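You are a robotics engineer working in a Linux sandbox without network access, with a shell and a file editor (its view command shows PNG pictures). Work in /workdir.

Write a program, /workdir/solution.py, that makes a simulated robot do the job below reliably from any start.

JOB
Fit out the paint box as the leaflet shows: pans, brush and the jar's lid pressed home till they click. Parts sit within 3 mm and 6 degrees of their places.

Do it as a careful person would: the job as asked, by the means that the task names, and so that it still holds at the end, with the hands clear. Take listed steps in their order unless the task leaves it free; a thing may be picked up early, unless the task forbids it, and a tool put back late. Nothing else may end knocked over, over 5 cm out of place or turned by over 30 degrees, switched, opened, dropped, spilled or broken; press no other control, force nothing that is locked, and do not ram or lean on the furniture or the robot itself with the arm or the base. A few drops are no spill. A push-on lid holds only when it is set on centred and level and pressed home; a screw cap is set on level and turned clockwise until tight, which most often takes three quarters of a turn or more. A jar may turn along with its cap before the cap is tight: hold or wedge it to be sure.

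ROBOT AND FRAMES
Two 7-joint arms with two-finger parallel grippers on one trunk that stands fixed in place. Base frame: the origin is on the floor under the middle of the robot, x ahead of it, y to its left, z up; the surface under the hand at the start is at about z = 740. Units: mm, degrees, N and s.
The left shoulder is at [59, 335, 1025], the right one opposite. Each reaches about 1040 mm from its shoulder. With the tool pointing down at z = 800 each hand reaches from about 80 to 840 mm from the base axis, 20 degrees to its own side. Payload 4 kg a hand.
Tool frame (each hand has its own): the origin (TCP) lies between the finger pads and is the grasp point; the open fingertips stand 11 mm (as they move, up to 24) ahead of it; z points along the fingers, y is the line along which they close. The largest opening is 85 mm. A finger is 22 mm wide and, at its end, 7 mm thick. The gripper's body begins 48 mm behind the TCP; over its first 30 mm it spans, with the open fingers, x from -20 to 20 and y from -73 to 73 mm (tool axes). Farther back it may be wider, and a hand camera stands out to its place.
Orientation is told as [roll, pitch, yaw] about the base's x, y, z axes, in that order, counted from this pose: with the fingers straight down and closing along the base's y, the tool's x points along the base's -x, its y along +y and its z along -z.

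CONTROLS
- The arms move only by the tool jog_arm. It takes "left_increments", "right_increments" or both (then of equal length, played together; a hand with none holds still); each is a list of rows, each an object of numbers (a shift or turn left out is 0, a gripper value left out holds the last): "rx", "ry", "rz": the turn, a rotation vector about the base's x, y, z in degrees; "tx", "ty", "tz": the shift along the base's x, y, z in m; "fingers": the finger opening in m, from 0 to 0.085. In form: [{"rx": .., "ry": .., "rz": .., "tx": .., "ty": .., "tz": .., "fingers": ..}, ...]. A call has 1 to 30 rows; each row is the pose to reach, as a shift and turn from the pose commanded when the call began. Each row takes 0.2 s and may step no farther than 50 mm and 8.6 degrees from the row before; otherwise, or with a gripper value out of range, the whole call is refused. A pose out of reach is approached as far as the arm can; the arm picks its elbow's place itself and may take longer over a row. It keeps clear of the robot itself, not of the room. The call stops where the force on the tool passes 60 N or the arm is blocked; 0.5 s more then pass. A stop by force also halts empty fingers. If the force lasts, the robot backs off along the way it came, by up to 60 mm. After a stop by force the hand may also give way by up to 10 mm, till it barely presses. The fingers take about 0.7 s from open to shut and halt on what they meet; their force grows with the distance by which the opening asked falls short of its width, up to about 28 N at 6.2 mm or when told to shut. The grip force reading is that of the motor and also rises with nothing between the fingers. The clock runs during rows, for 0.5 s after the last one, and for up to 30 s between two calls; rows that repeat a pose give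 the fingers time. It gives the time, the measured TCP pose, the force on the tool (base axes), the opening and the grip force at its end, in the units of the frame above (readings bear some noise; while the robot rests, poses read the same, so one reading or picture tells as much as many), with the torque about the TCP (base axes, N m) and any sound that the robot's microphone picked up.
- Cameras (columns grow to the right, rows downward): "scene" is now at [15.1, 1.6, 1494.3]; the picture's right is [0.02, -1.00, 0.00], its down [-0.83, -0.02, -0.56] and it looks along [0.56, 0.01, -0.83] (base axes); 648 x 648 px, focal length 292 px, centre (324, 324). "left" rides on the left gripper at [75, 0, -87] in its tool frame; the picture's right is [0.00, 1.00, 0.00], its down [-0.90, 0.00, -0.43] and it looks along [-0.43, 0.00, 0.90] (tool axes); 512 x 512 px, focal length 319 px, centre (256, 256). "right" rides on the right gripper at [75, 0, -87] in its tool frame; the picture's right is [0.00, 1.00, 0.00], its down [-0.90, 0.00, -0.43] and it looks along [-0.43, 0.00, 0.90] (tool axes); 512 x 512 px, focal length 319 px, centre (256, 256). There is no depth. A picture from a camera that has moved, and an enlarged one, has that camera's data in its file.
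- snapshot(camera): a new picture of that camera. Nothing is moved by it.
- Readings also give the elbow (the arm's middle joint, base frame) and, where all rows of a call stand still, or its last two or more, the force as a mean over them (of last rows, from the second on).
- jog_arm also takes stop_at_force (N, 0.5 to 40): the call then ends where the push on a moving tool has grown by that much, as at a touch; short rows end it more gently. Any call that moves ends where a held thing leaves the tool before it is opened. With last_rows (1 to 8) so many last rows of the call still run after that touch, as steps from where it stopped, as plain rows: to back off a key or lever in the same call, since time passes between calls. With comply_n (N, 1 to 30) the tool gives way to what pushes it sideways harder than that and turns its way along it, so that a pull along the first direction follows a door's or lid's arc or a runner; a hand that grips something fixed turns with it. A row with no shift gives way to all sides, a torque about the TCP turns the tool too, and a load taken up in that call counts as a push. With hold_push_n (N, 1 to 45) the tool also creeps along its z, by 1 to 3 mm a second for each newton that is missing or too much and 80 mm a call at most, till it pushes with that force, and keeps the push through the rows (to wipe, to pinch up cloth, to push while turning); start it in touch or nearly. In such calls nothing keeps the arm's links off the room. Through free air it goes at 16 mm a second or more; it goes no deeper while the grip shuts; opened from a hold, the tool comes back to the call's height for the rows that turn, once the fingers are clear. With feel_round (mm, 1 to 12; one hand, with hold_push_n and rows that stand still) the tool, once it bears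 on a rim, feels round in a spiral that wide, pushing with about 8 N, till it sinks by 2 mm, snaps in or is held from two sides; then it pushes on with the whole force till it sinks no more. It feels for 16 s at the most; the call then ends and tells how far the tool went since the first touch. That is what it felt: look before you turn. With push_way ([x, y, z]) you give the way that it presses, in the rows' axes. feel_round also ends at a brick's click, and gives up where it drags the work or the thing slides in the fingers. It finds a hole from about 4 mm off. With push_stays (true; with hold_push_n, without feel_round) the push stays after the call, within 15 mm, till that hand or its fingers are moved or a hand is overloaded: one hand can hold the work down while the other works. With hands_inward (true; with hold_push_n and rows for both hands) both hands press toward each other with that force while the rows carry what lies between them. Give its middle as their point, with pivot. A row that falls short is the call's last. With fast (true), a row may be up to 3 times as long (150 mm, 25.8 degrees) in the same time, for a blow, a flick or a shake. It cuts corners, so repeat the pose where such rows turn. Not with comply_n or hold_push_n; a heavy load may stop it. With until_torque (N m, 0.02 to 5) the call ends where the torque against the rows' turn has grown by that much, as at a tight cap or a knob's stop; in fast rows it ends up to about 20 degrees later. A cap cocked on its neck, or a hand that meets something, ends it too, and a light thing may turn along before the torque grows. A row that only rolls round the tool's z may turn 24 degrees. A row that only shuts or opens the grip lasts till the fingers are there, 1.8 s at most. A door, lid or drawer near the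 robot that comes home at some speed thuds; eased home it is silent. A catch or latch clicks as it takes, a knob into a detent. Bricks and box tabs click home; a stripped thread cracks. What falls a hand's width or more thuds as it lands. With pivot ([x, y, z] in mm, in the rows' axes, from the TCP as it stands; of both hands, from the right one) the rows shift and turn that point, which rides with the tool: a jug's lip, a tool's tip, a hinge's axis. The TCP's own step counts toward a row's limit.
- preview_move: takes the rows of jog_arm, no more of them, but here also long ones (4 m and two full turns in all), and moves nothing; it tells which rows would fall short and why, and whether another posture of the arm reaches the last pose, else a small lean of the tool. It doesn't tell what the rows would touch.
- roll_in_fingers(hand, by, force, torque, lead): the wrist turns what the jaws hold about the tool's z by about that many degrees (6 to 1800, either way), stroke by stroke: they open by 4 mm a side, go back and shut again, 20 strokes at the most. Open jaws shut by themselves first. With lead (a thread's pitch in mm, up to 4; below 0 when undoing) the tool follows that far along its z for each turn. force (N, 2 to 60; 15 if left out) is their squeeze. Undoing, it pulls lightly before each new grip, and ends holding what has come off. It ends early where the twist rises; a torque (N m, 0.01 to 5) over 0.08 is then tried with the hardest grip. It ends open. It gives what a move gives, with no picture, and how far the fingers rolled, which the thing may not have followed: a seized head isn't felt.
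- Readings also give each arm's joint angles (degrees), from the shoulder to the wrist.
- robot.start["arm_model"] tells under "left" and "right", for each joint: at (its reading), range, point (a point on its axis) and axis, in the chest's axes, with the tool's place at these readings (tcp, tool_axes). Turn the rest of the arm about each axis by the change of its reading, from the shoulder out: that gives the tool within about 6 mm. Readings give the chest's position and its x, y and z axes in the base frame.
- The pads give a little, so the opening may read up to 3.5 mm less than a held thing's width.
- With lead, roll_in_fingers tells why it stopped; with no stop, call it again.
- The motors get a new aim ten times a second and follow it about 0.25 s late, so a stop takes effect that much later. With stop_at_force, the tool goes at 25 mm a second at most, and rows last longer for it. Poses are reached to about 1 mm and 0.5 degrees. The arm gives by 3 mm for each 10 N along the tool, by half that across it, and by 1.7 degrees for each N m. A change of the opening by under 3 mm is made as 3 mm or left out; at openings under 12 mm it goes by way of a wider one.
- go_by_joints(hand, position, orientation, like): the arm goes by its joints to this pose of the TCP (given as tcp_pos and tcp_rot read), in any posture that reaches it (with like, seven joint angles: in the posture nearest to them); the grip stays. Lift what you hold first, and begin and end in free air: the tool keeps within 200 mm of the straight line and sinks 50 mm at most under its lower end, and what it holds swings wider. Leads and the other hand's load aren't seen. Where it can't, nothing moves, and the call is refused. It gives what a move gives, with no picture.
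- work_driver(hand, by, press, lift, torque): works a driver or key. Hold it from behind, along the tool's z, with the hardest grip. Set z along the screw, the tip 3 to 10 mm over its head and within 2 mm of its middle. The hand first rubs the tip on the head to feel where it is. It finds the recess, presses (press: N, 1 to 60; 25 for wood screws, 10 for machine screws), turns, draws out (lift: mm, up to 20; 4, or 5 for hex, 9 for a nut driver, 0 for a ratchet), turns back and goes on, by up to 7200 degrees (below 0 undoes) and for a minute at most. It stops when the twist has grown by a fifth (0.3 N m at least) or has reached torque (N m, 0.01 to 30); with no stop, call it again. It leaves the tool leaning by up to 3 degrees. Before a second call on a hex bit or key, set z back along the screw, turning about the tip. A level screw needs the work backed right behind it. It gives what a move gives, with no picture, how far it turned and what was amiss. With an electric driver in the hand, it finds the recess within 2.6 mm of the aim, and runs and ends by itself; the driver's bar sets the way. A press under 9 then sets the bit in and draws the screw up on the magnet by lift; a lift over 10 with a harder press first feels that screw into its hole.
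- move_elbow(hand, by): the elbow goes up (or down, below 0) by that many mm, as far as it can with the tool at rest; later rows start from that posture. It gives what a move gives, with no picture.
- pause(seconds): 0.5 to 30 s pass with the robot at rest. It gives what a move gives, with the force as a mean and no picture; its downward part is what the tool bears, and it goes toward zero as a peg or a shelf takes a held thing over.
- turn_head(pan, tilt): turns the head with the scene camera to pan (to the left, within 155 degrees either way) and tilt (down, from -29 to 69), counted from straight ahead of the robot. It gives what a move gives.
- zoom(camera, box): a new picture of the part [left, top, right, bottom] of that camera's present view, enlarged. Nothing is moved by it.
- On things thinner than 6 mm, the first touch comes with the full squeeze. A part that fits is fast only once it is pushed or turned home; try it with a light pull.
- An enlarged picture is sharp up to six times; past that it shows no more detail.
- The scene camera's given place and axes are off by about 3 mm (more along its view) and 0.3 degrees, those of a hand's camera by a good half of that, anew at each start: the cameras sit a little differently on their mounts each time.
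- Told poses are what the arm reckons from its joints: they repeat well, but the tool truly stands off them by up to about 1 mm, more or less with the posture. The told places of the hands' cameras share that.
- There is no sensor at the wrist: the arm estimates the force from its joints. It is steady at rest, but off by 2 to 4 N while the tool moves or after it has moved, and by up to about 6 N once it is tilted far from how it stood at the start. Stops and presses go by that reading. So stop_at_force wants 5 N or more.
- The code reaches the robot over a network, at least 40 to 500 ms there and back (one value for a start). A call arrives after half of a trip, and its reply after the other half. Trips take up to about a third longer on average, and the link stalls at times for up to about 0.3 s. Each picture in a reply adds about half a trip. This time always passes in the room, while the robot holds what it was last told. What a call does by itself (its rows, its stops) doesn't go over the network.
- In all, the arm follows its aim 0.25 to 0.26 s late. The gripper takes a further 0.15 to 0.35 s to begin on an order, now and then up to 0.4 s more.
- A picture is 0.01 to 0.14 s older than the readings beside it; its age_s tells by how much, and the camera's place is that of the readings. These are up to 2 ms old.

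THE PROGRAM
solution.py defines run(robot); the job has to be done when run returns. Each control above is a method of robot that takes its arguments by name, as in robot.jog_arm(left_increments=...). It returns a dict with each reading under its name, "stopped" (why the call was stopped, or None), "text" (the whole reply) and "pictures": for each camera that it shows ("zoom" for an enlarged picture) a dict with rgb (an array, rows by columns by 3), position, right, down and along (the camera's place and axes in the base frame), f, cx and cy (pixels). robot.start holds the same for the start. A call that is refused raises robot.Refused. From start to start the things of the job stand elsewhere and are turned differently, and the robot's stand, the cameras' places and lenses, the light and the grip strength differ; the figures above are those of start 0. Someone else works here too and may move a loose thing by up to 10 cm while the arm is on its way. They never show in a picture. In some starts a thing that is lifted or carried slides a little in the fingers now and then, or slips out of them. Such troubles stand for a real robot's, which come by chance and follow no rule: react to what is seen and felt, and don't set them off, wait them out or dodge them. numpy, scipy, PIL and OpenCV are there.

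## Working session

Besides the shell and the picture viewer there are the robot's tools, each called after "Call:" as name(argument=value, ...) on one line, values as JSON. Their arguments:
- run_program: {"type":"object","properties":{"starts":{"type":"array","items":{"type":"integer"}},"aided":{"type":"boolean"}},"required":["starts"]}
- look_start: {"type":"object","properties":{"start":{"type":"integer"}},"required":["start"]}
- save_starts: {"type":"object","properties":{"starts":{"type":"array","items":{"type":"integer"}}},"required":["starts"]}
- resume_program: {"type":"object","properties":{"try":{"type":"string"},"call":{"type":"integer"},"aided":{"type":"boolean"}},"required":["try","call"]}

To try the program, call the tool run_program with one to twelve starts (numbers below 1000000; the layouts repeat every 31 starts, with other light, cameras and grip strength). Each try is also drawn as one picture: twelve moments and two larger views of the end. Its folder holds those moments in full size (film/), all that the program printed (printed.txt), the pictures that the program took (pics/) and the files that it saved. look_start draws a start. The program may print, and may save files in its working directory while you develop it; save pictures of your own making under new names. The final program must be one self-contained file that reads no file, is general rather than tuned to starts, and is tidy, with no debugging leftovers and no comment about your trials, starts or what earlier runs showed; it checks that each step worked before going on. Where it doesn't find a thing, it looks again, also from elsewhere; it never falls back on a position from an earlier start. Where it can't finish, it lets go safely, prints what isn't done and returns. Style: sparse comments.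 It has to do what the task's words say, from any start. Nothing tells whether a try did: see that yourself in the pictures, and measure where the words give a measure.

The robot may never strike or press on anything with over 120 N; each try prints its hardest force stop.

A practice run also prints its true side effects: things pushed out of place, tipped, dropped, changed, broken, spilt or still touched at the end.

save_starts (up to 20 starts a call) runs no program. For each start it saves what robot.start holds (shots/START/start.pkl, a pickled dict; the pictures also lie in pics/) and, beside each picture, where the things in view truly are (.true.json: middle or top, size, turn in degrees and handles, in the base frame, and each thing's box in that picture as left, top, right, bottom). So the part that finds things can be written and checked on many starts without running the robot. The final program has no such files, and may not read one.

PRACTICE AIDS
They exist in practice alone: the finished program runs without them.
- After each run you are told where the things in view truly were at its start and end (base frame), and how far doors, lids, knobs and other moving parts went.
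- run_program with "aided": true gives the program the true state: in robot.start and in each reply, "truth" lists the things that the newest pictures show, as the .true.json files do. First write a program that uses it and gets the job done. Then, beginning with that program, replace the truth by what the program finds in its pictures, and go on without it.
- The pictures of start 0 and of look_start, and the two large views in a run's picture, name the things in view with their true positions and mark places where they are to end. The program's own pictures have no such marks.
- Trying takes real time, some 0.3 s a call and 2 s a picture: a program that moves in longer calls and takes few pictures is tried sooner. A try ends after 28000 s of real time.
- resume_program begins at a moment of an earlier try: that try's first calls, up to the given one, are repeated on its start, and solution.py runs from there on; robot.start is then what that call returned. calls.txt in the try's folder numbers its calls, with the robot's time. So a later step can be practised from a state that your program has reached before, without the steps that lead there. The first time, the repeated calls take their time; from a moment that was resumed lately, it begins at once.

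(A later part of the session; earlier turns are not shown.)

```bash
cd /workdir; ls; wc -l src/*; cat src/f_job.py
```

```text
a1.py
a2.py
a3.py
a4.py
base.py
boxfits.pkl
build.py
calbox.py
calpart.py
collect.py
data.py
dbg.py
dev.py
dr.sh
drop.py
drops.pkl
dump.py
ed.py
fitbox.py
lay.py
lg.sh
mont.py
pics
q.pkl
rec.py
runs
shots
solution.py
src
src_019
start0
t1.py
t10.py
t11.py
t2.py
t3.py
t4.py
t5.py
t6.py
t7.py
t8.py
t9.py
tab.py
tri.py
v
x1.py
  108 src/a_geom.py
  160 src/b_vision.py
  155 src/c_models.py
  213 src/d_find.py
  194 src/e_arm.py
  527 src/f_job.py
 1357 total


# ---------------------------------------------------------------- the job

TABLE = cuboid((-1000, 2000), (-2000, 2000), (0, TABLE_Z))
STANDOFF = 45.0


def alike(kind, pose):
    """The poses in which a part looks as it does in this one."""
    return [pose @ turn(z=a) for a in np.arange(0, 360, kind.symmetry)]


def around(pose, kind, margin):
    return np.concatenate([Solid(pose, np.subtract(s.low, (margin, margin, 2)), np.add(s.high, (margin, margin, 2))).skin(500)
                           for s in kind.solids])


@dataclass
class Pick:
    arm: Arm
    grip: Grip
    opening: float
    spot: np.ndarray = None  # where the part is set down to be taken anew; None if it goes straight home


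class Job:
    def __init__(self, robot):
        self.link = Link(robot)
        self.arms = [Arm(self.link, "left"), Arm(self.link, "right")]
        self.scene = Camera(self.link, "scene")
        self.berth = None  # where the box stands, give or take its play
        self.box, self.leaflet, self.parts = None, None, []

    # ------------------------------------------------------------ what stands where

    def fixtures(self):
        solids = BOX_SOLIDS + [BOX_LEDGE] + CORNER_STOPS + BRUSH_RESTS
        return [solid.moved(self.berth) for solid in solids] + [LEAFLET.moved(self.leaflet)]

    def ground(self):
        return [TABLE.moved(shift(z=-3)), BOARD.moved(self.berth @ shift(z=-3))]

    def others(self, part):
        return [solid for other in self.parts if other is not part for solid in other.solids()]

    def neighbours(self, part):
        return [solid for other in self.parts if other is not part and other.seated for solid in other.solids()]

    def obstacles(self, part):
        return self.ground() + self.fixtures() + self.others(part)

    def blockers(self, part):
        """What may hide a part, or pass for it."""
        solids = [LEAFLET.moved(self.leaflet)] + [solid for arm in self.arms for solid in arm.solids()]
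        if part.kind is LID:
            solids += [solid for other in self.parts if other.kind is DISH for solid in other.solids()]
        return solids

    def miss(self, part, pose):
        """How far a pose is from the part's home, as a twist there."""
        home = self.box @ part.home
        return min((untwist(inv(home) @ same) for same in alike(part.kind, pose)), key=lambda v: abs(v[5]))

    def in_place(self, part, proud):
        miss = self.miss(part, part.pose)
        return norm(miss[:2]) < 2.5 and -2.5 < miss[2] < proud and abs(miss[5]) < 4 and norm(miss[3:5]) < 3 * proud

    # ------------------------------------------------------------ moving about

    def travel(self, arm, goal, opening=None):
        """Goes to a pose by the lowest clear way, so that what slips has not far to fall."""
        points = hand_points(5 * math.ceil(max(opening or 0, arm.reading("opening")) / 5))
        if arm.held:
            points = np.concatenate([points] + [solid.skin(6) for solid in arm.held.solids(arm.load)])
        solids, start = self.obstacles(arm.held), arm.pose

        def raised(pose, height):
            return shift(z=max(0, BOARD_Z + height - apply(pose, points)[:, 2].min())) @ pose

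        for back, height in itertools.product((0, 80, 160), (28, 36, 45, 55, 70, 100, 140)):
            route = [raised(start, height), raised(goal, height)]
            if back:
                route[1:1] = [shift(x=-back) @ pose for pose in route]
            poses = [pose for a, b in zip(route, route[1:]) for pose in arm.between(a, b, 10)]
            if all(arm.strain(pose, REACH + 14) < math.inf and clearance(apply(pose, points), solids, 9) > 8
                   for pose in poses):
                arm.move(*[pose for pose in route if norm(pose - start) > 1 and norm(pose - goal) > 1], goal, opening=opening)
                return
        raise Trouble(f"the {arm.side} hand finds no clear way")

    def park(self, arm):
        if norm((arm.pose - arm.rest)[:3, 3]) > 20:
            self.travel(arm, arm.rest, 85)

    def use(self, arm):
        self.park(self.arms[1 - self.arms.index(arm)])

    # ------------------------------------------------------------ looking

    def begin(self):
        for arm in self.arms:
            arm.straighten()
        for tilt in (48, 40, 56):
            with suppress(NotSeen):
                self.link.call("turn_head", pan=0, tilt=tilt)
                self.scene.snapshot()
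                view = self.scene.zoom([(660, -380, BOARD_Z), (660, 380, BOARD_Z)])
                self.box = find_box(view, (630, 0))
                self.scene.white = white_of(view, self.box)
                view = self.scene.zoom(apply(self.box, [(160, -290, 0), (160, 290, 0), (300, 0, 270)]))
                self.leaflet, hues = read_leaflet(view, self.box)
                break
        else:
            raise NotSeen("the box or its leaflet isn't found")
        rough = self.box
        self.berth = shift(*rough[:2, 3], BOARD_Z) @ turn(z=yaw_of(rough))
        for arm in self.arms:
            self.calibrate(arm)
        error = shift(*(self.box - rough)[:2, 3])
        self.scene.mount = inv(view.told) @ error @ view.told
        self.leaflet = error @ self.leaflet
        self.parts = parts_in_order(hues)
        self.survey()

    def calibrate(self, arm):
        """Finds the hand camera's mounting error and colour cast from views of the box."""
        self.use(arm)
        for yaws in ((30, 170), (60, 150), (45, 110, 180)):
            with suppress(NotSeen):
                sightings = []
                for yaw in yaws:
                    point = apply(self.box, (30 * math.cos(math.radians(yaw)), 50 * arm.sign, 0))
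                    self.travel(arm, arm.aimed(point, yaw * arm.sign, 120), 85)
                    view = arm.camera.snapshot()
                    seen, _ = fit_box(view, self.box, arm.solids(), 15)
                    sightings.append((view, fit_box(view, seen, arm.solids(), 4)[0]))
                white = white_of(*sightings[0])
                arm.camera.mount, self.box = mount_from(sightings)
                arm.camera.white, self.berth = white, self.box
                return
        raise NotSeen(f"the {arm.side} camera doesn't find the box")

    def spot(self, view, part, middle, reach):
        """Where a part shows by its colour; a white one doesn't show so in the white box."""
        box = [BOX_SOLIDS[0].moved(self.box @ shift(z=6))] if part.hue is None else []
        return find_part(view, part, middle, reach, self.blockers(part) + box)

    def search(self, view, part, middle, reach):
        try:
            return self.spot(view, part, middle, reach)[0]
        except NotSeen:
            if part.hue is not None:
                raise
        return find_outline(view, part, middle, min(reach, 200), self.blockers(part))

    def survey(self):
        """Looks for all loose parts with the head camera."""
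        for arm in self.arms:
            self.park(arm)
        views = [(self.scene.zoom([(630, y - 360, BOARD_Z), (630, y + 360, BOARD_Z)]), (630, y)) for y in (-290, 290)]
        for part in self.parts:
            if not part.seated:
                found = []
                for view, middle in views:
                    with suppress(NotSeen):
                        found.append(self.spot(view, part, middle, 450))
                part.pose = max(found, key=lambda item: item[1], default=[None])[0]

    def look_over(self, arm, part, point, yaw, height):
        """Looks for a part from above a point, and notes the parts that lie near it."""
        self.travel(arm, arm.aimed(point, yaw, height))
        view = arm.camera.snapshot()
        part.pose = self.search(view, part, point[:2], 30 + height)
        for other in self.parts:
            if other is not part and not other.seated and other.pose is not None and apart(other.pose, part.pose) < 100:
                with suppress(NotSeen):
                    other.pose, _ = self.spot(view, other, other.pose[:2, 3], 100)

    def locate(self, part):
        """Finds a part with a hand camera, where it was last seen or else anywhere; gives that arm."""
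        for again in (False, True):
            if again or part.pose is None:
                self.survey()
            if part.pose is None:
                break
            point, (arm, yaw) = part.pose[:3, 3], self.viewpoint(part)
            self.use(arm)
            for height in (130, 220):
                with suppress(NotSeen):
                    self.look_over(arm, part, point, yaw, height)
                    return arm
                yaw = arm.sign * (60 if abs(yaw) > 110 else 150)
        for arm, x, y in itertools.product(self.arms, (480, 700), (80, 300, 520)):
            self.use(arm)
            with suppress(NotSeen):
                self.look_over(arm, part, np.array([x, arm.sign * y, BOARD_Z]), arm.sign * 100, 220)
                return arm
        raise NotSeen(f"{part.name} isn't found")

    def viewpoint(self, part):
        if pick := self.straight_home(part, part.pose, self.obstacles(part)):
            return pick.arm, pick.arm.yaw(part.pose @ pick.grip.pose)
        arm = self.arms[int(part.pose[1, 3] < 0)]
        return arm, arm.sign * 90

    def look_closely(self, arm, part):
        view, blockers = arm.zoom(around(part.pose, part.kind, 14)), arm.solids() + self.neighbours(part)
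        pose, share = fit_closely(view, part, part.pose, blockers)
        if share < 0.7:
            with suppress(NotSeen):
                rough = self.search(view, part, part.pose[:2, 3], 100)
                pose, share = max((pose, share), fit_closely(view, part, rough, blockers), key=lambda fit: fit[1])
        if share < 0.6:
            raise NotSeen(f"{part.name} isn't where it was")
        part.pose = min(alike(part.kind, pose), key=lambda same: norm(same - part.pose))
        part.clicked = self.link.latched
        part.seated = self.in_place(part, 2) and (part.clicked or not part.kind.clicks)

    def look_at_load(self, arm):
        view = arm.zoom(around(arm.pose @ arm.load, arm.held.kind, 10))
        load, _ = fit_held(view, arm.held, arm.pose, arm.load, arm.solids())
        if norm(untwist(inv(arm.load) @ load) / (1, 1, 1.5, 2, 2, 2)) > 1.3:
            arm.load = load

    def look_at_box(self, arm):
        contents = [part for part in self.parts if part.seated]
        blockers = arm.solids() + [solid for part in self.parts if not part.seated
                                   for solid in part.solids(arm.pose @ arm.load if part is arm.held else None)]
        with suppress(NotSeen):  # its stops hold it within about a millimetre
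            self.box, _ = fit_box(arm.camera.snapshot(), self.berth, blockers, 3, (1.5, 1.5, 0.3, 0.1, 0.1, 0.3), contents)
        for part in contents:
            part.pose = self.box @ part.home

    def inspect(self):
        """Looks into the box with the head camera; what doesn't show at home no longer counts as seated."""
        for arm in self.arms:
            self.park(arm)
        view = self.scene.zoom(apply(self.berth, [(0, -160, 0), (0, 160, 0)]))
        contents = [part for part in self.parts if part.seated]
        box, _ = fit_box(view, self.berth, (), 6, (4, 4, 0.3, 0.1, 0.1, 0.5), contents)
        for part in contents:
            pose, share = best_fit(view, part, [box @ part.home], self.neighbours(part), (3, 3, 0.5, 1, 1, 3))
            part.seated = share > 0.5 and apart(pose, box @ part.home) < 3

    # ------------------------------------------------------------ choosing a grip

    def picks(self, pose, choices):
        """The grips that each arm can reach on a part at a pose, easiest first."""
        found = []
        for arm, grip in itertools.product(self.arms, choices):
            hand = pose @ grip.pose
            cost = arm.strain(hand) + arm.strain(hand @ shift(z=STANDOFF), REACH + 10) / 4 + grip.cost
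            if cost < math.inf:
                cost += min(norm((hand @ shift(z=STANDOFF) - arm.pose)[:3] * (30, 30, 30, 1)) / 8, 4)
                found.append((cost + tilt_of(hand) / 8, arm, grip))
        return sorted(found, key=lambda item: item[0])

    def opening_for(self, hand, grip, solids):
        """The widest opening with which the fingers pass round a part, if there is one."""
        for room, least in ((16, 2), (10, 2), (6, 0.7)):
            points = hand_points(grip.width + room)
            if all(clearance(apply(hand @ shift(z=z), points), solids, 4) > least for z in (0, 15, 30)):
                return grip.width + room

    def homeward(self, part, arm, load, reach=REACH + 8):
        """The easiest pose of the hand that puts a part home, and its cost."""
        hands = [home @ inv(load) for home in alike(part.kind, self.box @ part.home)]
        costs = [arm.strain(hand, reach) + abs(arm.yaw(hand) - arm.sign * 90) / 20 for hand in hands]
        return hands[int(np.argmin(costs))], min(costs)

    def straight_home(self, part, pose, solids):
        ranked = [(cost + self.homeward(part, arm, inv(grip.pose), REACH)[1], arm, grip)
                  for cost, arm, grip in self.picks(pose, grips(part.kind)) if grip.fits_box]
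        for cost, arm, grip in sorted(ranked, key=lambda item: item[0])[:50]:
            if cost < math.inf and (opening := self.opening_for(pose @ grip.pose, grip, solids)):
                return Pick(arm, grip, opening)

    def free_spots(self, part):
        """Level poses with room round them, on the board before the box or else on the table."""
        box = self.berth
        for (x, z), y, yaw in itertools.product(((-128, BOARD_Z), (-260, TABLE_Z)), (0, 50, -50, 100, -100, 150, -150, 220, -220),
                                                (0, 90, 45, -45)):
            spot = shift(*apply(box, (x, y - box[1, 3], 0))[:2], z + part.kind.height) @ turn(z=yaw_of(box) + yaw)
            points = np.concatenate([solid.skin(10) for solid in part.solids(spot)])
            if clearance(points, self.fixtures() + self.others(part), 25) > 22:
                yield spot

    def by_way_of(self, part, arm, grip, spots, solids):
        for spot in spots:
            hand = spot @ grip.pose
            if arm.strain(hand) < 6 and self.opening_for(hand, grip, solids):
                return spot

    def plan(self, part):
        """How to pick a part up, or None if no grip is free."""
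        solids = self.obstacles(part)
        if pick := self.straight_home(part, part.pose, solids):
            return pick
        spots = list(itertools.islice((spot for free in self.free_spots(part) for spot in (free, free @ turn(z=180))
                                       if self.straight_home(part, spot, solids)), 12))
        for aside, depth in itertools.product((0, 0.3, -0.3, 0.6, -0.6), (1, 0.55)):
            for _, arm, grip in self.picks(part.pose, grips(part.kind, depth, aside))[:40]:
                if opening := self.opening_for(part.pose @ grip.pose, grip, solids):
                    if (spot := self.by_way_of(part, arm, grip, spots, solids)) is not None:
                        return Pick(arm, grip, opening, spot)

    def fingertips_on(self, part, pose, arm):
        """The arm and the pose with which shut fingertips rest on a part, leaning as little as they can."""
        top = level(pose) @ shift(z=max(solid.high[2] for solid in part.kind.solids))
        for lean, arm, yaw in itertools.product(sorted(range(-40, 41, 8), key=abs), (arm, *self.arms), (90, -90, 0, 180)):
            hand = top @ turn(z=yaw) @ turn(y=lean) @ shift(-np.sign(lean) * PAD, 0, fingertip(0))
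            if arm.strain(hand) < 8 and clearance(apply(hand, hand_points(0)), self.others(part), 4) > -1:
                return arm, hand
        raise Trouble(f"{part.name} can't be reached")

    # ------------------------------------------------------------ handling

    def approach(self, part):
        """Looks at a part from just above it, till the hand stands ready to take it; gives the arm and the pick."""
        arm = self.locate(part)
        pick = self.plan(part)
        for _ in range(4):
            if pick:
                arm = pick.arm
                self.use(arm)
                self.travel(arm, part.pose @ pick.grip.pose @ shift(z=STANDOFF), pick.opening)
            else:
                self.travel(arm, arm.aimed(part.pose[:3, 3], arm.yaw(arm.pose), 75), 85)
            self.look_closely(arm, part)
            if part.seated or not (pick := self.plan(part)):
                return arm, None
            off = untwist(inv(part.pose @ pick.grip.pose @ shift(z=STANDOFF)) @ arm.pose)
            if pick.arm is arm and norm(off[:3]) < 25 and norm(off[3:]) < 25:
                return arm, pick
        raise Trouble(f"no steady grip on {part.name} is found")

    def take(self, part, pick):
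        arm, hand = pick.arm, part.pose @ pick.grip.pose
        deeper = 5 if part.kind is BRUSH else 0  # so thin that the fingertips must find what it lies on
        arm.move(hand @ shift(z=STANDOFF - 10), opening=pick.opening)
        met = arm.feel(hand @ shift(z=-deeper), 10, 4)
        high = (inv(hand) @ arm.pose)[2, 3]
        if high > 1.7 + deeper / 3:
            raise Trouble(f"the fingers met something above {part.name}")
        if met and deeper:
            hand = hand @ shift(z=high)
        elif abs(high) > 0.5:
            arm.move(hand)
        arm.fingers(0)
        if not -3.5 < arm.reading("opening") - pick.grip.width < 2.5:
            arm.fingers(pick.opening)
            raise Trouble(f"{part.name} isn't between the fingers as it should be")
        off = untwist(inv(arm.pose) @ hand) * (1, 0, 1, 0, 1, 0)
        arm.held, arm.load = part, twist(off) @ inv(pick.grip.pose)
        part.pressed = False

    def way_out(self, part):
        """A level shift that brings a part to where it can be gripped."""
        solids, things = self.obstacles(part), self.fixtures() + self.others(part)
        skin = np.concatenate([solid.skin(5) for solid in part.kind.solids])
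        flat = level(part.pose)
        flat[2, 3] = BOARD_Z + part.kind.height
        least = min(clearance(apply(shift(z=2) @ part.pose, skin), things, 2), 0) - 0.5
        for length, angle in itertools.product((12, 24, 40, 60), sorted(range(0, 360, 30), key=lambda a: abs(a - 180))):
            way = apply(turn(z=angle), (length, 0, 0))
            if all(clearance(apply(shift(*way * t) @ shift(z=2) @ part.pose, skin), things, 2) > least
                   for t in (0.25, 0.5, 0.75, 1)):
                on_board = clearance(apply(shift(*way) @ flat, skin), things, 2) > 0
                goal = shift(*way) @ (flat if on_board else part.pose)
                if any(self.opening_for(goal @ grip.pose, grip, solids)
                       for _, _, grip in self.picks(goal, grips(part.kind))[:8]):
                    return way
        raise Trouble(f"{part.name} can't be gripped or slid free")

    def drag(self, arm, part):
        """Slides a part that can't be gripped, with the fingertips on top of it."""
        way = self.way_out(part)
        arm, hand = self.fingertips_on(part, part.pose, arm)
        self.use(arm)
        self.travel(arm, shift(z=22) @ hand, 0)
        if not arm.feel(shift(z=-12) @ hand, 5):
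            raise Trouble(f"the fingertips don't meet {part.name}")
        goal = shift(*way * (1 + 8 / norm(way))) @ arm.pose
        arm.jog(arm.between(arm.pose, goal, 4), hold_push_n=6, push_way=[0, 0, -1])
        part.pose = shift(*way) @ part.pose
        arm.move(shift(z=STANDOFF) @ arm.pose)
        arm.fingers(60)

    def let_go(self, arm, room):
        part, arm.held = arm.held, None
        part.pose = arm.pose @ arm.load
        arm.fingers(arm.reading("opening") + room)
        arm.move(arm.pose @ shift(z=15), arm.pose @ shift(z=STANDOFF))

    def set_down(self, arm, spot):
        self.travel(arm, shift(z=28) @ spot @ inv(arm.load))
        with suppress(NotSeen):
            self.look_at_load(arm)
        hand = spot @ inv(arm.load)
        arm.move(shift(z=6) @ hand)
        arm.feel(shift(z=-9) @ hand, 6)
        self.let_go(arm, 10)

    def insert(self, arm, part):
        kind = part.kind

        def caught():
            return (arm.pose - hand)[2, 3] > kind.sink - 2.5 and not self.link.latched

        self.travel(arm, shift(z=kind.sink + 18) @ self.homeward(part, arm, arm.load)[0])
        self.look_at_box(arm)
        self.look_at_load(arm)
        hand, cost = self.homeward(part, arm, arm.load)
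        if cost == math.inf:
            raise Trouble(f"{part.name} has slid too far in the fingers")
        arm.move(shift(z=kind.sink + 3) @ hand)
        if not arm.feel(shift(z=-9) @ hand, 7):
            raise Trouble(f"{part.name} meets nothing at its place")
        if caught():
            arm.jog([arm.pose] * 5, hold_push_n=12, feel_round=3, push_way=[0, 0, -1])
        if caught():
            raise Trouble(f"{part.name} doesn't go into its place")
        if kind.clicks and not self.link.latched:
            arm.feel(shift(z=-26) @ arm.pose, 22)
        self.let_go(arm, 4.5 if kind in (DISH, BRUSH) else 8)
        self.check(arm, part)
        self.press_home(arm, part)

    def check(self, arm, part):
        self.look_at_box(arm)
        if self.in_place(part, part.kind.sink):
            part.pose = self.box @ part.home
        self.look_closely(arm, part)

    def wants_pressing(self, part):
        return part.kind.clicks and not part.seated and self.in_place(part, part.kind.sink)

    def press(self, arm, part):
        """Pushes on a part in its place with the fingertips; gives the arm that did it."""
        arm, hand = self.fingertips_on(part, self.box @ part.home, arm)
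        self.use(arm)
        self.travel(arm, shift(z=part.kind.sink + 12) @ hand, 0)
        arm.feel(shift(z=-35) @ hand, 32)
        arm.move(shift(z=10) @ hand, hand @ shift(z=STANDOFF - 8))
        arm.fingers(60)
        part.pressed = True
        return arm

    def press_home(self, arm, part):
        for _ in range(3):
            if self.wants_pressing(part):
                arm = self.press(arm, part)
                self.check(arm, part)

    def advance(self, part):
        arm, pick = self.approach(part)
        if self.wants_pressing(part) and not part.pressed:
            self.press_home(arm, part)
        elif pick:
            self.take(part, pick)
            if pick.spot is None:
                self.insert(arm, part)
            else:
                self.set_down(arm, pick.spot)
        elif not part.seated:
            self.drag(arm, part)

    def recover(self):
        """Draws the hands back and puts down what they hold."""
        for arm in self.arms:
            if arm.held:
                spots = (spot for spot in self.free_spots(arm.held) if arm.strain(spot @ inv(arm.load)) < math.inf)
                if (spot := next(spots, None)) is not None:
                    self.set_down(arm, spot)
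                else:
                    arm.feel(shift(z=-90) @ arm.pose, 6)
                    self.let_go(arm, 10)
            elif arm.pose[2, 3] < BOARD_Z + 80:
                arm.move(arm.pose @ shift(z=STANDOFF))

    def fit_in(self, part):
        self.link.latched = part.clicked
        for _ in range(6):
            if part.seated:
                return
            try:
                self.advance(part)
            except Trouble as why:
                print(f"{part.name}: {why}")
                with suppress(Trouble):
                    self.recover()
        if not part.seated:
            raise Trouble(f"{part.name} can't be fitted")

    def fit_all(self):
        for part in self.parts:
            self.fit_in(part)
        if self.link.loosened:
            for part in self.parts:
                if part.kind.clicks:
                    self.press(self.arms[0], part)
            self.link.loosened = False

    def undone(self):
        return [part.name for part in self.parts if not part.seated] if self.parts else ["all the parts"]


def run(robot):
    job = Job(robot)
    for last in (False, False, True):
        try:
            if not job.parts:
                job.begin()
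            job.fit_all()
        except Trouble as why:
            print(why)
        with suppress(Trouble):
            job.recover()
            if job.parts and not last:
                job.inspect()
        if not job.undone():
            break
    for arm in job.arms:
        with suppress(Trouble):
            job.park(arm)
    print("Not done: " + ", ".join(job.undone()) if job.undone() else "The paint box is fitted out.")
```

```bash
cd /workdir; ls runs | tail -20; grep -H insp runs/021_*/log.txt | cut -c1-220 | head -60; cat dbg.py; cat lg.sh dr.sh drop.py
```

```text
019_start11
019_start12
019_start15
019_start16
019_start17
019_start19
019_start20
019_start3
019_start5
019_start8
020_start1
020_start12
020_start22
020_start3
021_start38
021_start54
021_start55
021_start58
021_start60
021_start75
runs/021_start38/log.txt:inspect []
runs/021_start38/log.txt:  insp pan 1 [ 1.97  1.05  0.09  0.03 -0.55 -0.53] 0.9
runs/021_start38/log.txt:  insp pan 2 [ 1.8   0.91  0.08  0.29 -0.54 -0.28] 0.88
runs/021_start38/log.txt:  insp pan 3 [ 1.64  0.62  0.07  0.1  -0.42 -0.35] 0.93
runs/021_start38/log.txt:  insp pan 4 [ 1.58  0.3   0.1  -0.11 -0.53 -0.29] 0.98
runs/021_start38/log.txt:  insp pan 5 [ 1.33  0.07  0.05 -0.07 -0.18 -0.04] 0.87
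runs/021_start38/log.txt:  insp pan 6 [ 1.15 -0.18  0.05  0.04 -0.24 -0.2 ] 0.93
runs/021_start38/log.txt:  insp pan 7 [ 1.11 -0.58  0.03 -0.18 -0.11 -0.4 ] 0.91
runs/021_start38/log.txt:  insp pan 8 [ 1.01 -0.79  0.04  0.24 -0.32 -0.06] 0.93
runs/021_start38/log.txt:  insp brush [ 0.31  0.92  0.02  0.32 -0.15 -1.63] 0.64
runs/021_start38/log.txt:  insp mixing dish [ 1.16  0.86  0.04 -0.01 -0.41 -0.16] 0.94
runs/021_start38/log.txt:  insp jar [ 2.37  0.12  0.05 -0.66 -0.23 -0.62] 0.83
runs/021_start38/log.txt:  insp lid [ 0.38  0.16  0.01 -0.09 -0.33 -0.  ] 0.88
runs/021_start54/log.txt:inspect []
runs/021_start54/log.txt:  insp pan 1 [ 1.04  0.29  0.04 -0.3  -0.03 -0.12] 0.94
runs/021_start54/log.txt:  insp pan 2 [ 1.03  0.28  0.04 -0.2  -0.1  -0.33] 0.94
runs/021_start54/log.txt:  insp pan 3 [ 1.07  0.12  0.04 -0.03 -0.14 -0.28] 0.99
runs/021_start54/log.txt:  insp pan 4 [ 1.12 -0.02  0.05  0.04 -0.33 -0.2 ] 0.93
runs/021_start54/log.txt:  insp pan 5 [ 1.04 -0.09  0.04  0.25 -0.15  0.24] 0.92
runs/021_start54/log.txt:  insp pan 6 [ 1.01 -0.21  0.04  0.06 -0.12 -0.08] 0.93
runs/021_start54/log.txt:  insp pan 7 [ 1.07 -0.37  0.02 -0.19  0.   -0.16] 0.92
runs/021_start54/log.txt:  insp pan 8 [ 1.12 -0.51  0.03 -0.06 -0.11 -0.23] 0.85
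runs/021_start54/log.txt:  insp brush [ 0.91 -0.44  0.   -0.06 -0.31  1.12] 0.73
runs/021_start54/log.txt:  insp mixing dish [ 1.07  0.66 -0.03 -0.13  0.04 -0.03] 0.97
runs/021_start54/log.txt:  insp jar [-14.84   0.18  -0.31  -0.19  -0.39   0.66] 0.57
runs/021_start54/log.txt:  insp lid [ 0.59 -0.2  -0.02 -0.08 -0.03  0.  ] 0.89
runs/021_start54/log.txt:inspect []
runs/021_start54/log.txt:  insp pan 1 [ 1.06  0.29  0.04 -0.31 -0.04 -0.18] 0.94
runs/021_start54/log.txt:  insp pan 2 [ 1.06  0.29  0.04 -0.19 -0.15 -0.37] 0.94
runs/021_start54/log.txt:  insp pan 3 [ 1.08  0.12  0.04 -0.03 -0.16 -0.3 ] 0.99
runs/021_start54/log.txt:  insp pan 4 [ 1.11 -0.01  0.05  0.02 -0.33 -0.22] 0.93
runs/021_start54/log.txt:  insp pan 5 [ 1.01 -0.08  0.04  0.27 -0.15  0.21] 0.93
runs/021_start54/log.txt:  insp pan 6 [ 0.98 -0.2   0.04  0.07 -0.12 -0.1 ] 0.93
runs/021_start54/log.txt:  insp pan 7 [ 1.03 -0.37  0.02 -0.18 -0.03 -0.2 ] 0.92
runs/021_start54/log.txt:  insp pan 8 [ 1.09 -0.51  0.03 -0.03 -0.12 -0.08] 0.85
runs/021_start54/log.txt:  insp brush [ 0.95 -0.42  0.01 -0.06 -0.32  1.15] 0.74
runs/021_start54/log.txt:  insp mixing dish [ 1.09  0.69 -0.03 -0.12  0.01 -0.04] 0.96
runs/021_start54/log.txt:  insp lid [ 0.56 -0.17 -0.02 -0.08  0.01  0.  ] 0.89
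runs/021_start55/log.txt:inspect []
runs/021_start55/log.txt:  insp pan 1 [ 1.5   0.48  0.05 -0.25 -0.09 -0.06] 0.85
runs/021_start55/log.txt:  insp pan 2 [ 1.53  0.49  0.05  0.14 -0.2  -0.05] 0.89
runs/021_start55/log.txt:  insp pan 3 [ 1.55  0.19  0.06  0.01 -0.14 -0.1 ] 0.94
runs/021_start55/log.txt:  insp pan 4 [ 1.44 -0.18  0.06 -0.   -0.54 -0.24] 0.92
runs/021_start55/log.txt:  insp pan 5 [ 1.34 -0.31  0.04  0.22 -0.01 -0.12] 0.87
runs/021_start55/log.txt:  insp pan 6 [ 1.31 -0.52  0.04  0.06 -0.03  0.14] 0.88
runs/021_start55/log.txt:  insp pan 7 [ 1.19 -0.83  0.02 -0.09 -0.05 -0.16] 0.88
runs/021_start55/log.txt:  insp pan 8 [ 1.33 -1.08  0.03 -0.08  0.04 -0.4 ] 0.81
runs/021_start55/log.txt:  insp brush [ 1.34 -0.27 -0.02 -0.15 -0.26  0.68] 0.76
runs/021_start55/log.txt:  insp mixing dish [ 1.26  0.74  0.01 -0.1  -0.33 -0.09] 0.96
runs/021_start55/log.txt:  insp jar [-12.45  -0.68  -0.25  -0.45  -0.37   1.4 ] 0.46
runs/021_start55/log.txt:  insp lid [ 1.02 -0.95  0.01 -0.15 -0.23  0.  ] 0.93
runs/021_start55/log.txt:inspect []
runs/021_start55/log.txt:  insp pan 1 [ 1.45  0.47  0.05 -0.25 -0.11 -0.08] 0.86
runs/021_start55/log.txt:  insp pan 2 [ 1.5   0.49  0.05  0.14 -0.22 -0.04] 0.9
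runs/021_start55/log.txt:  insp pan 3 [ 1.45  0.17  0.06  0.   -0.17 -0.13] 0.94
runs/021_start55/log.txt:  insp pan 4 [ 1.37 -0.19  0.06 -0.1  -0.52 -0.32] 0.94
runs/021_start55/log.txt:  insp pan 5 [ 1.31 -0.3   0.04  0.2   0.01 -0.1 ] 0.87
runs/021_start55/log.txt:  insp pan 6 [ 1.32 -0.52  0.04  0.06  0.02  0.07] 0.88
runs/021_start55/log.txt:  insp pan 7 [ 1.11 -0.82  0.02 -0.11 -0.04 -0.06] 0.88
runs/021_start55/log.txt:  insp pan 8 [ 1.26 -1.09  0.03 -0.06  0.01 -0.45] 0.81


# ---- debug hooks (not part of the final file)
import pickle as _pk, time as _tm, traceback as _tb
np.set_printoptions(precision=2, suppress=True, linewidth=200)
_LOG = open("log.txt", "w", buffering=1); _N = [0]; _J = []; _REC = []
def _log(*a): print(*a, file=_LOG)
_call = Link.call
def _dcall(self, control, **k):
    r = _call(self, control, **k); _N[0] += 1
    if control == "jog_arm":
        h = "left" if "left_increments" in k else "right"; o = {a: b for a, b in k.items() if "incr" not in a}
        extra = [l.replace('tool went since the first touch','')[:120] for l in r["text"].split("\n") if not l.startswith(("left_", "right_", "chest", "head", "t:", h + " joints", "stopped"))]
        _log(f"  #{_N[0]} t{r['t']:.0f} {h[0]} n{len(k[h + '_increments'])}", o or "", r[h + "_tcp_pos"], r[h + "_tcp_rot"], "F", r[h + "_force"], "op", r[h + "_opening"], str(r["stopped"]).split("): ")[-1][:24] if r["stopped"] else "", extra or "")
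    elif control == "go_by_joints": _log(f"  #{_N[0]}", control, r[k["hand"] + "_joint angles"], r[k["hand"] + "_tcp_pos"], r["stopped"])
    else: _log(f"  #{_N[0]}", control, k, r.get("heard") or "")
    return r
Link.call = _dcall
def _truth(part, pose):
    T = _J[0].link.readings.get("truth") or []
    nm = {"brush": "travel brush", "jar": "water jar", "lid": "jar lid", "mixing dish": "mixing dish"}.get(part.name, "paint pan")
    c = apply(pose, [0, 0, {"brush": 0, "jar": -8.5}.get(part.name, -part.kind.height / 2)])
    T = [t for t in T if t["name"] == nm]
    if not T: return ""
    t = min(T, key=lambda t: norm(c - t["centre"])); return f"truth {t['centre']} y{t['yaw']} t{t['tilt']} err {c - t['centre']}"
def _wrapf(name, show):
    f = globals()[name]
    def g(*a, **k):
        t0 = _tm.time()
        try: r = f(*a, **k)
        except Trouble as e:
            _log(" ", name, "!!", e); len(_REC) < 150 and _REC.append((_N[0], name, a, None, _J[0].link.readings.get("truth"))); raise
        _log(" ", name, show(a, r), f"{_tm.time() - t0:.1f}s")
        if name in ("fit_held", "fit_closely", "find_part") and len(_REC) < 150 and (name != "find_part" or len(a[0].rgb) < 600): _REC.append((_N[0], name, a, r, _J[0].link.readings.get("truth")))
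        return r
    globals()[name] = g
_wrapf("fit_box", lambda a, r: (untwist(r[0]), round(float(r[1]), 2)))
_wrapf("find_part", lambda a, r: f"{a[1].name} {untwist(r[0])} s{r[1]:.2f}")
_wrapf("fit_closely", lambda a, r: f"{a[1].name} {None if r[0] is None else untwist(r[0])} q{r[1]:.2f} " + (_truth(a[1], r[0]) if r[0] is not None else ""))
_wrapf("fit_held", lambda a, r: f"{a[1].name} slip {untwist(r[0] @ inv(a[3]))} q{r[1]:.2f} " + _truth(a[1], a[2] @ r[0]))
_wrapf("find_outline", lambda a, r: f"{a[1].name} {untwist(r)}")
_bf = best_fit
def best_fit(view, part, g, b, sigma):
    r = _bf(view, part, g, b, sigma)
    if tuple(sigma) == (3, 3, 0.5, 1, 1, 3): _log("  insp", part.name, r[0] is not None and untwist(inv(g[0]) @ r[0]), round(float(r[1]), 2))
    return r
_wrapf("mount_from", lambda a, r: (untwist(r[0]), untwist(r[1])))
def _wrapm(name, show=None):
    f = getattr(Job, name)
    def g(self, *a, **k):
        if not _J: _J.append(self)
        if not show: _log(name, [getattr(x, "name", getattr(x, "side", "")) for x in a])
        t0 = _tm.time()
        try: r = f(self, *a, **k)
        except Trouble as e: _log(" ", name, "!!", e); raise
        if show: _log(" ", name, show(self, a, r), f"{_tm.time() - t0:.1f}s")
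        return r
    setattr(Job, name, g)
for _n in ("begin", "survey", "approach", "take", "insert", "set_down", "recover", "drag", "press", "inspect"): _wrapm(_n)
_wrapm("plan", lambda s, a, r: r and f"{r.arm.side} lean {r.grip.cost*2} tcp {r.grip.pose[:3,3]} w{r.grip.width} op{r.opening} yaw {r.arm.yaw(a[0].pose @ r.grip.pose):.0f} spot {None if r.spot is None else untwist(r.spot)[[0, 1, 5]]}")
_wrapm("way_out", lambda s, a, r: r)
_wrapm("fingertips_on", lambda s, a, r: (r[0].side, untwist(r[1])))
_wrapm("check", lambda s, a, r: f"{a[1].name} {s.miss(a[1], a[1].pose)} {a[1].seated}")
_run = run
def run(robot):
    try: _run(robot)
    except Exception: _tb.print_exc(); _log(_tb.format_exc()); print(_tb.format_exc()[-1500:])
    _seen = {}
    def view(x): return dict(view=1, rgb=np.uint8((x.rgb * 0.8).clip(0, 255)), told=x.told, pose=x.pose, f=x.f, centre=x.centre)
    def plain(x):
        if isinstance(x, View): return _seen.setdefault(id(x), None) or _seen.__setitem__(id(x), view(x)) or _seen[id(x)]
        if 0: return dict(view=1, rgb=np.float16(x.rgb) if 0 else np.uint8((x.rgb * 0.8).clip(0, 255)), told=x.told, pose=x.pose, f=x.f, centre=x.centre)
        if isinstance(x, Part): return dict(part=x.name, hue=x.hue)
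        if isinstance(x, Solid): return dict(solid=(x.pose, x.low, x.high))
        if isinstance(x, (list, tuple)): return [plain(y) for y in x]
        return x
    _pk.dump(plain(_REC), open("rec.pkl", "wb"))
    print("calls", _N[0], "t", _J[0].link.readings["t"] if _J else 0)
#!/bin/bash
# lg.sh run pattern nlines [skip]
awk -v p="$2" -v m=$3 -v k=${4:-0} '$0~p{if(c++>=k)f=1} f{print; if(++n>=m)exit}' runs/$1/log.txt | sed 's/array//g; s/  */ /g; s/\.0,/,/g; s/stop_at_force/saf/' | cut -c1-${W:-190}
#!/bin/bash
for r in "$@"; do echo == $r; awk '/^DROP/{printf "\n%s | ", $0; f=1} f==1&&/fit_closely/{printf "%s", $0; f=2} f==2&&/  plan/{printf " | %s", $0; f=0}' runs/$r/log.txt | sed 's/  */ /g; s/\.0,/,/g; s/fit_closely [a-z]* [0-9a-z]*//; s/\[ /[/g; s/tcp \[[^]]*\]//; s/DROP //' | sed -E 's/([0-9]\.[0-9])[0-9]/\1/g' | cut -c1-175; done


# ---- practice only: let each part fall once on its way over the box
import random as _rd
_dropped = set(); _insert = Job.insert; _jog = Arm.jog; _want = [None]
def _dinsert(self, arm, part):
    _want[0] = part if part.name not in _dropped and DROP(part) else None
    try: return _insert(self, arm, part)
    finally: _want[0] = None
def _djog(self, poses, opening=None, **o):
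    part, J = _want[0], _J[0] if _J else None
    if part is not None and self.held is part and not o:
        loc = [apply(inv(J.box), (p @ self.load)[:3, 3]) for p in poses]
        over = [i for i, q in enumerate(loc) if abs(q[0]) < 88 and abs(q[1]) < 150]
        if over:
            k = _rd.Random(hash((tuple(np.round(self.camera.whole.eye, 1)), len(_dropped)))).choice(over)
            _dropped.add(part.name); _want[0] = None
            start, rows = self.pose, []
            for i, pose in enumerate(poses[:k + 2]):
                step = np.r_[(pose - start)[:3, 3] / 1000, untwist(pose @ inv(start))[3:]]
                rows.append(dict(zip(("tx", "ty", "tz", "rx", "ry", "rz"), step.tolist())))
                if i >= k: rows[-1]["fingers"] = (self.reading("opening") + 14) / 1000
            _log("DROP", part.name, loc[k])
            self.link.call("jog_arm", **{f"{self.side}_increments": rows})
            self.held.pose, self.held = self.pose @ self.load, None
            raise Trouble("test drop")
    return _jog(self, poses, opening, **o)
Job.insert, Arm.jog = _dinsert, _djog
DROP = lambda part: part.kind is not PAN
_fit_in = Job.fit_in; _gave = set()
def _dfit(self, part):
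    if part.name in _gave: return
    try: _fit_in(self, part)
    except Trouble as e: print("GAVE UP", e); _log("GAVE UP", part.name); _gave.add(part.name)
Job.fit_in = _dfit
```

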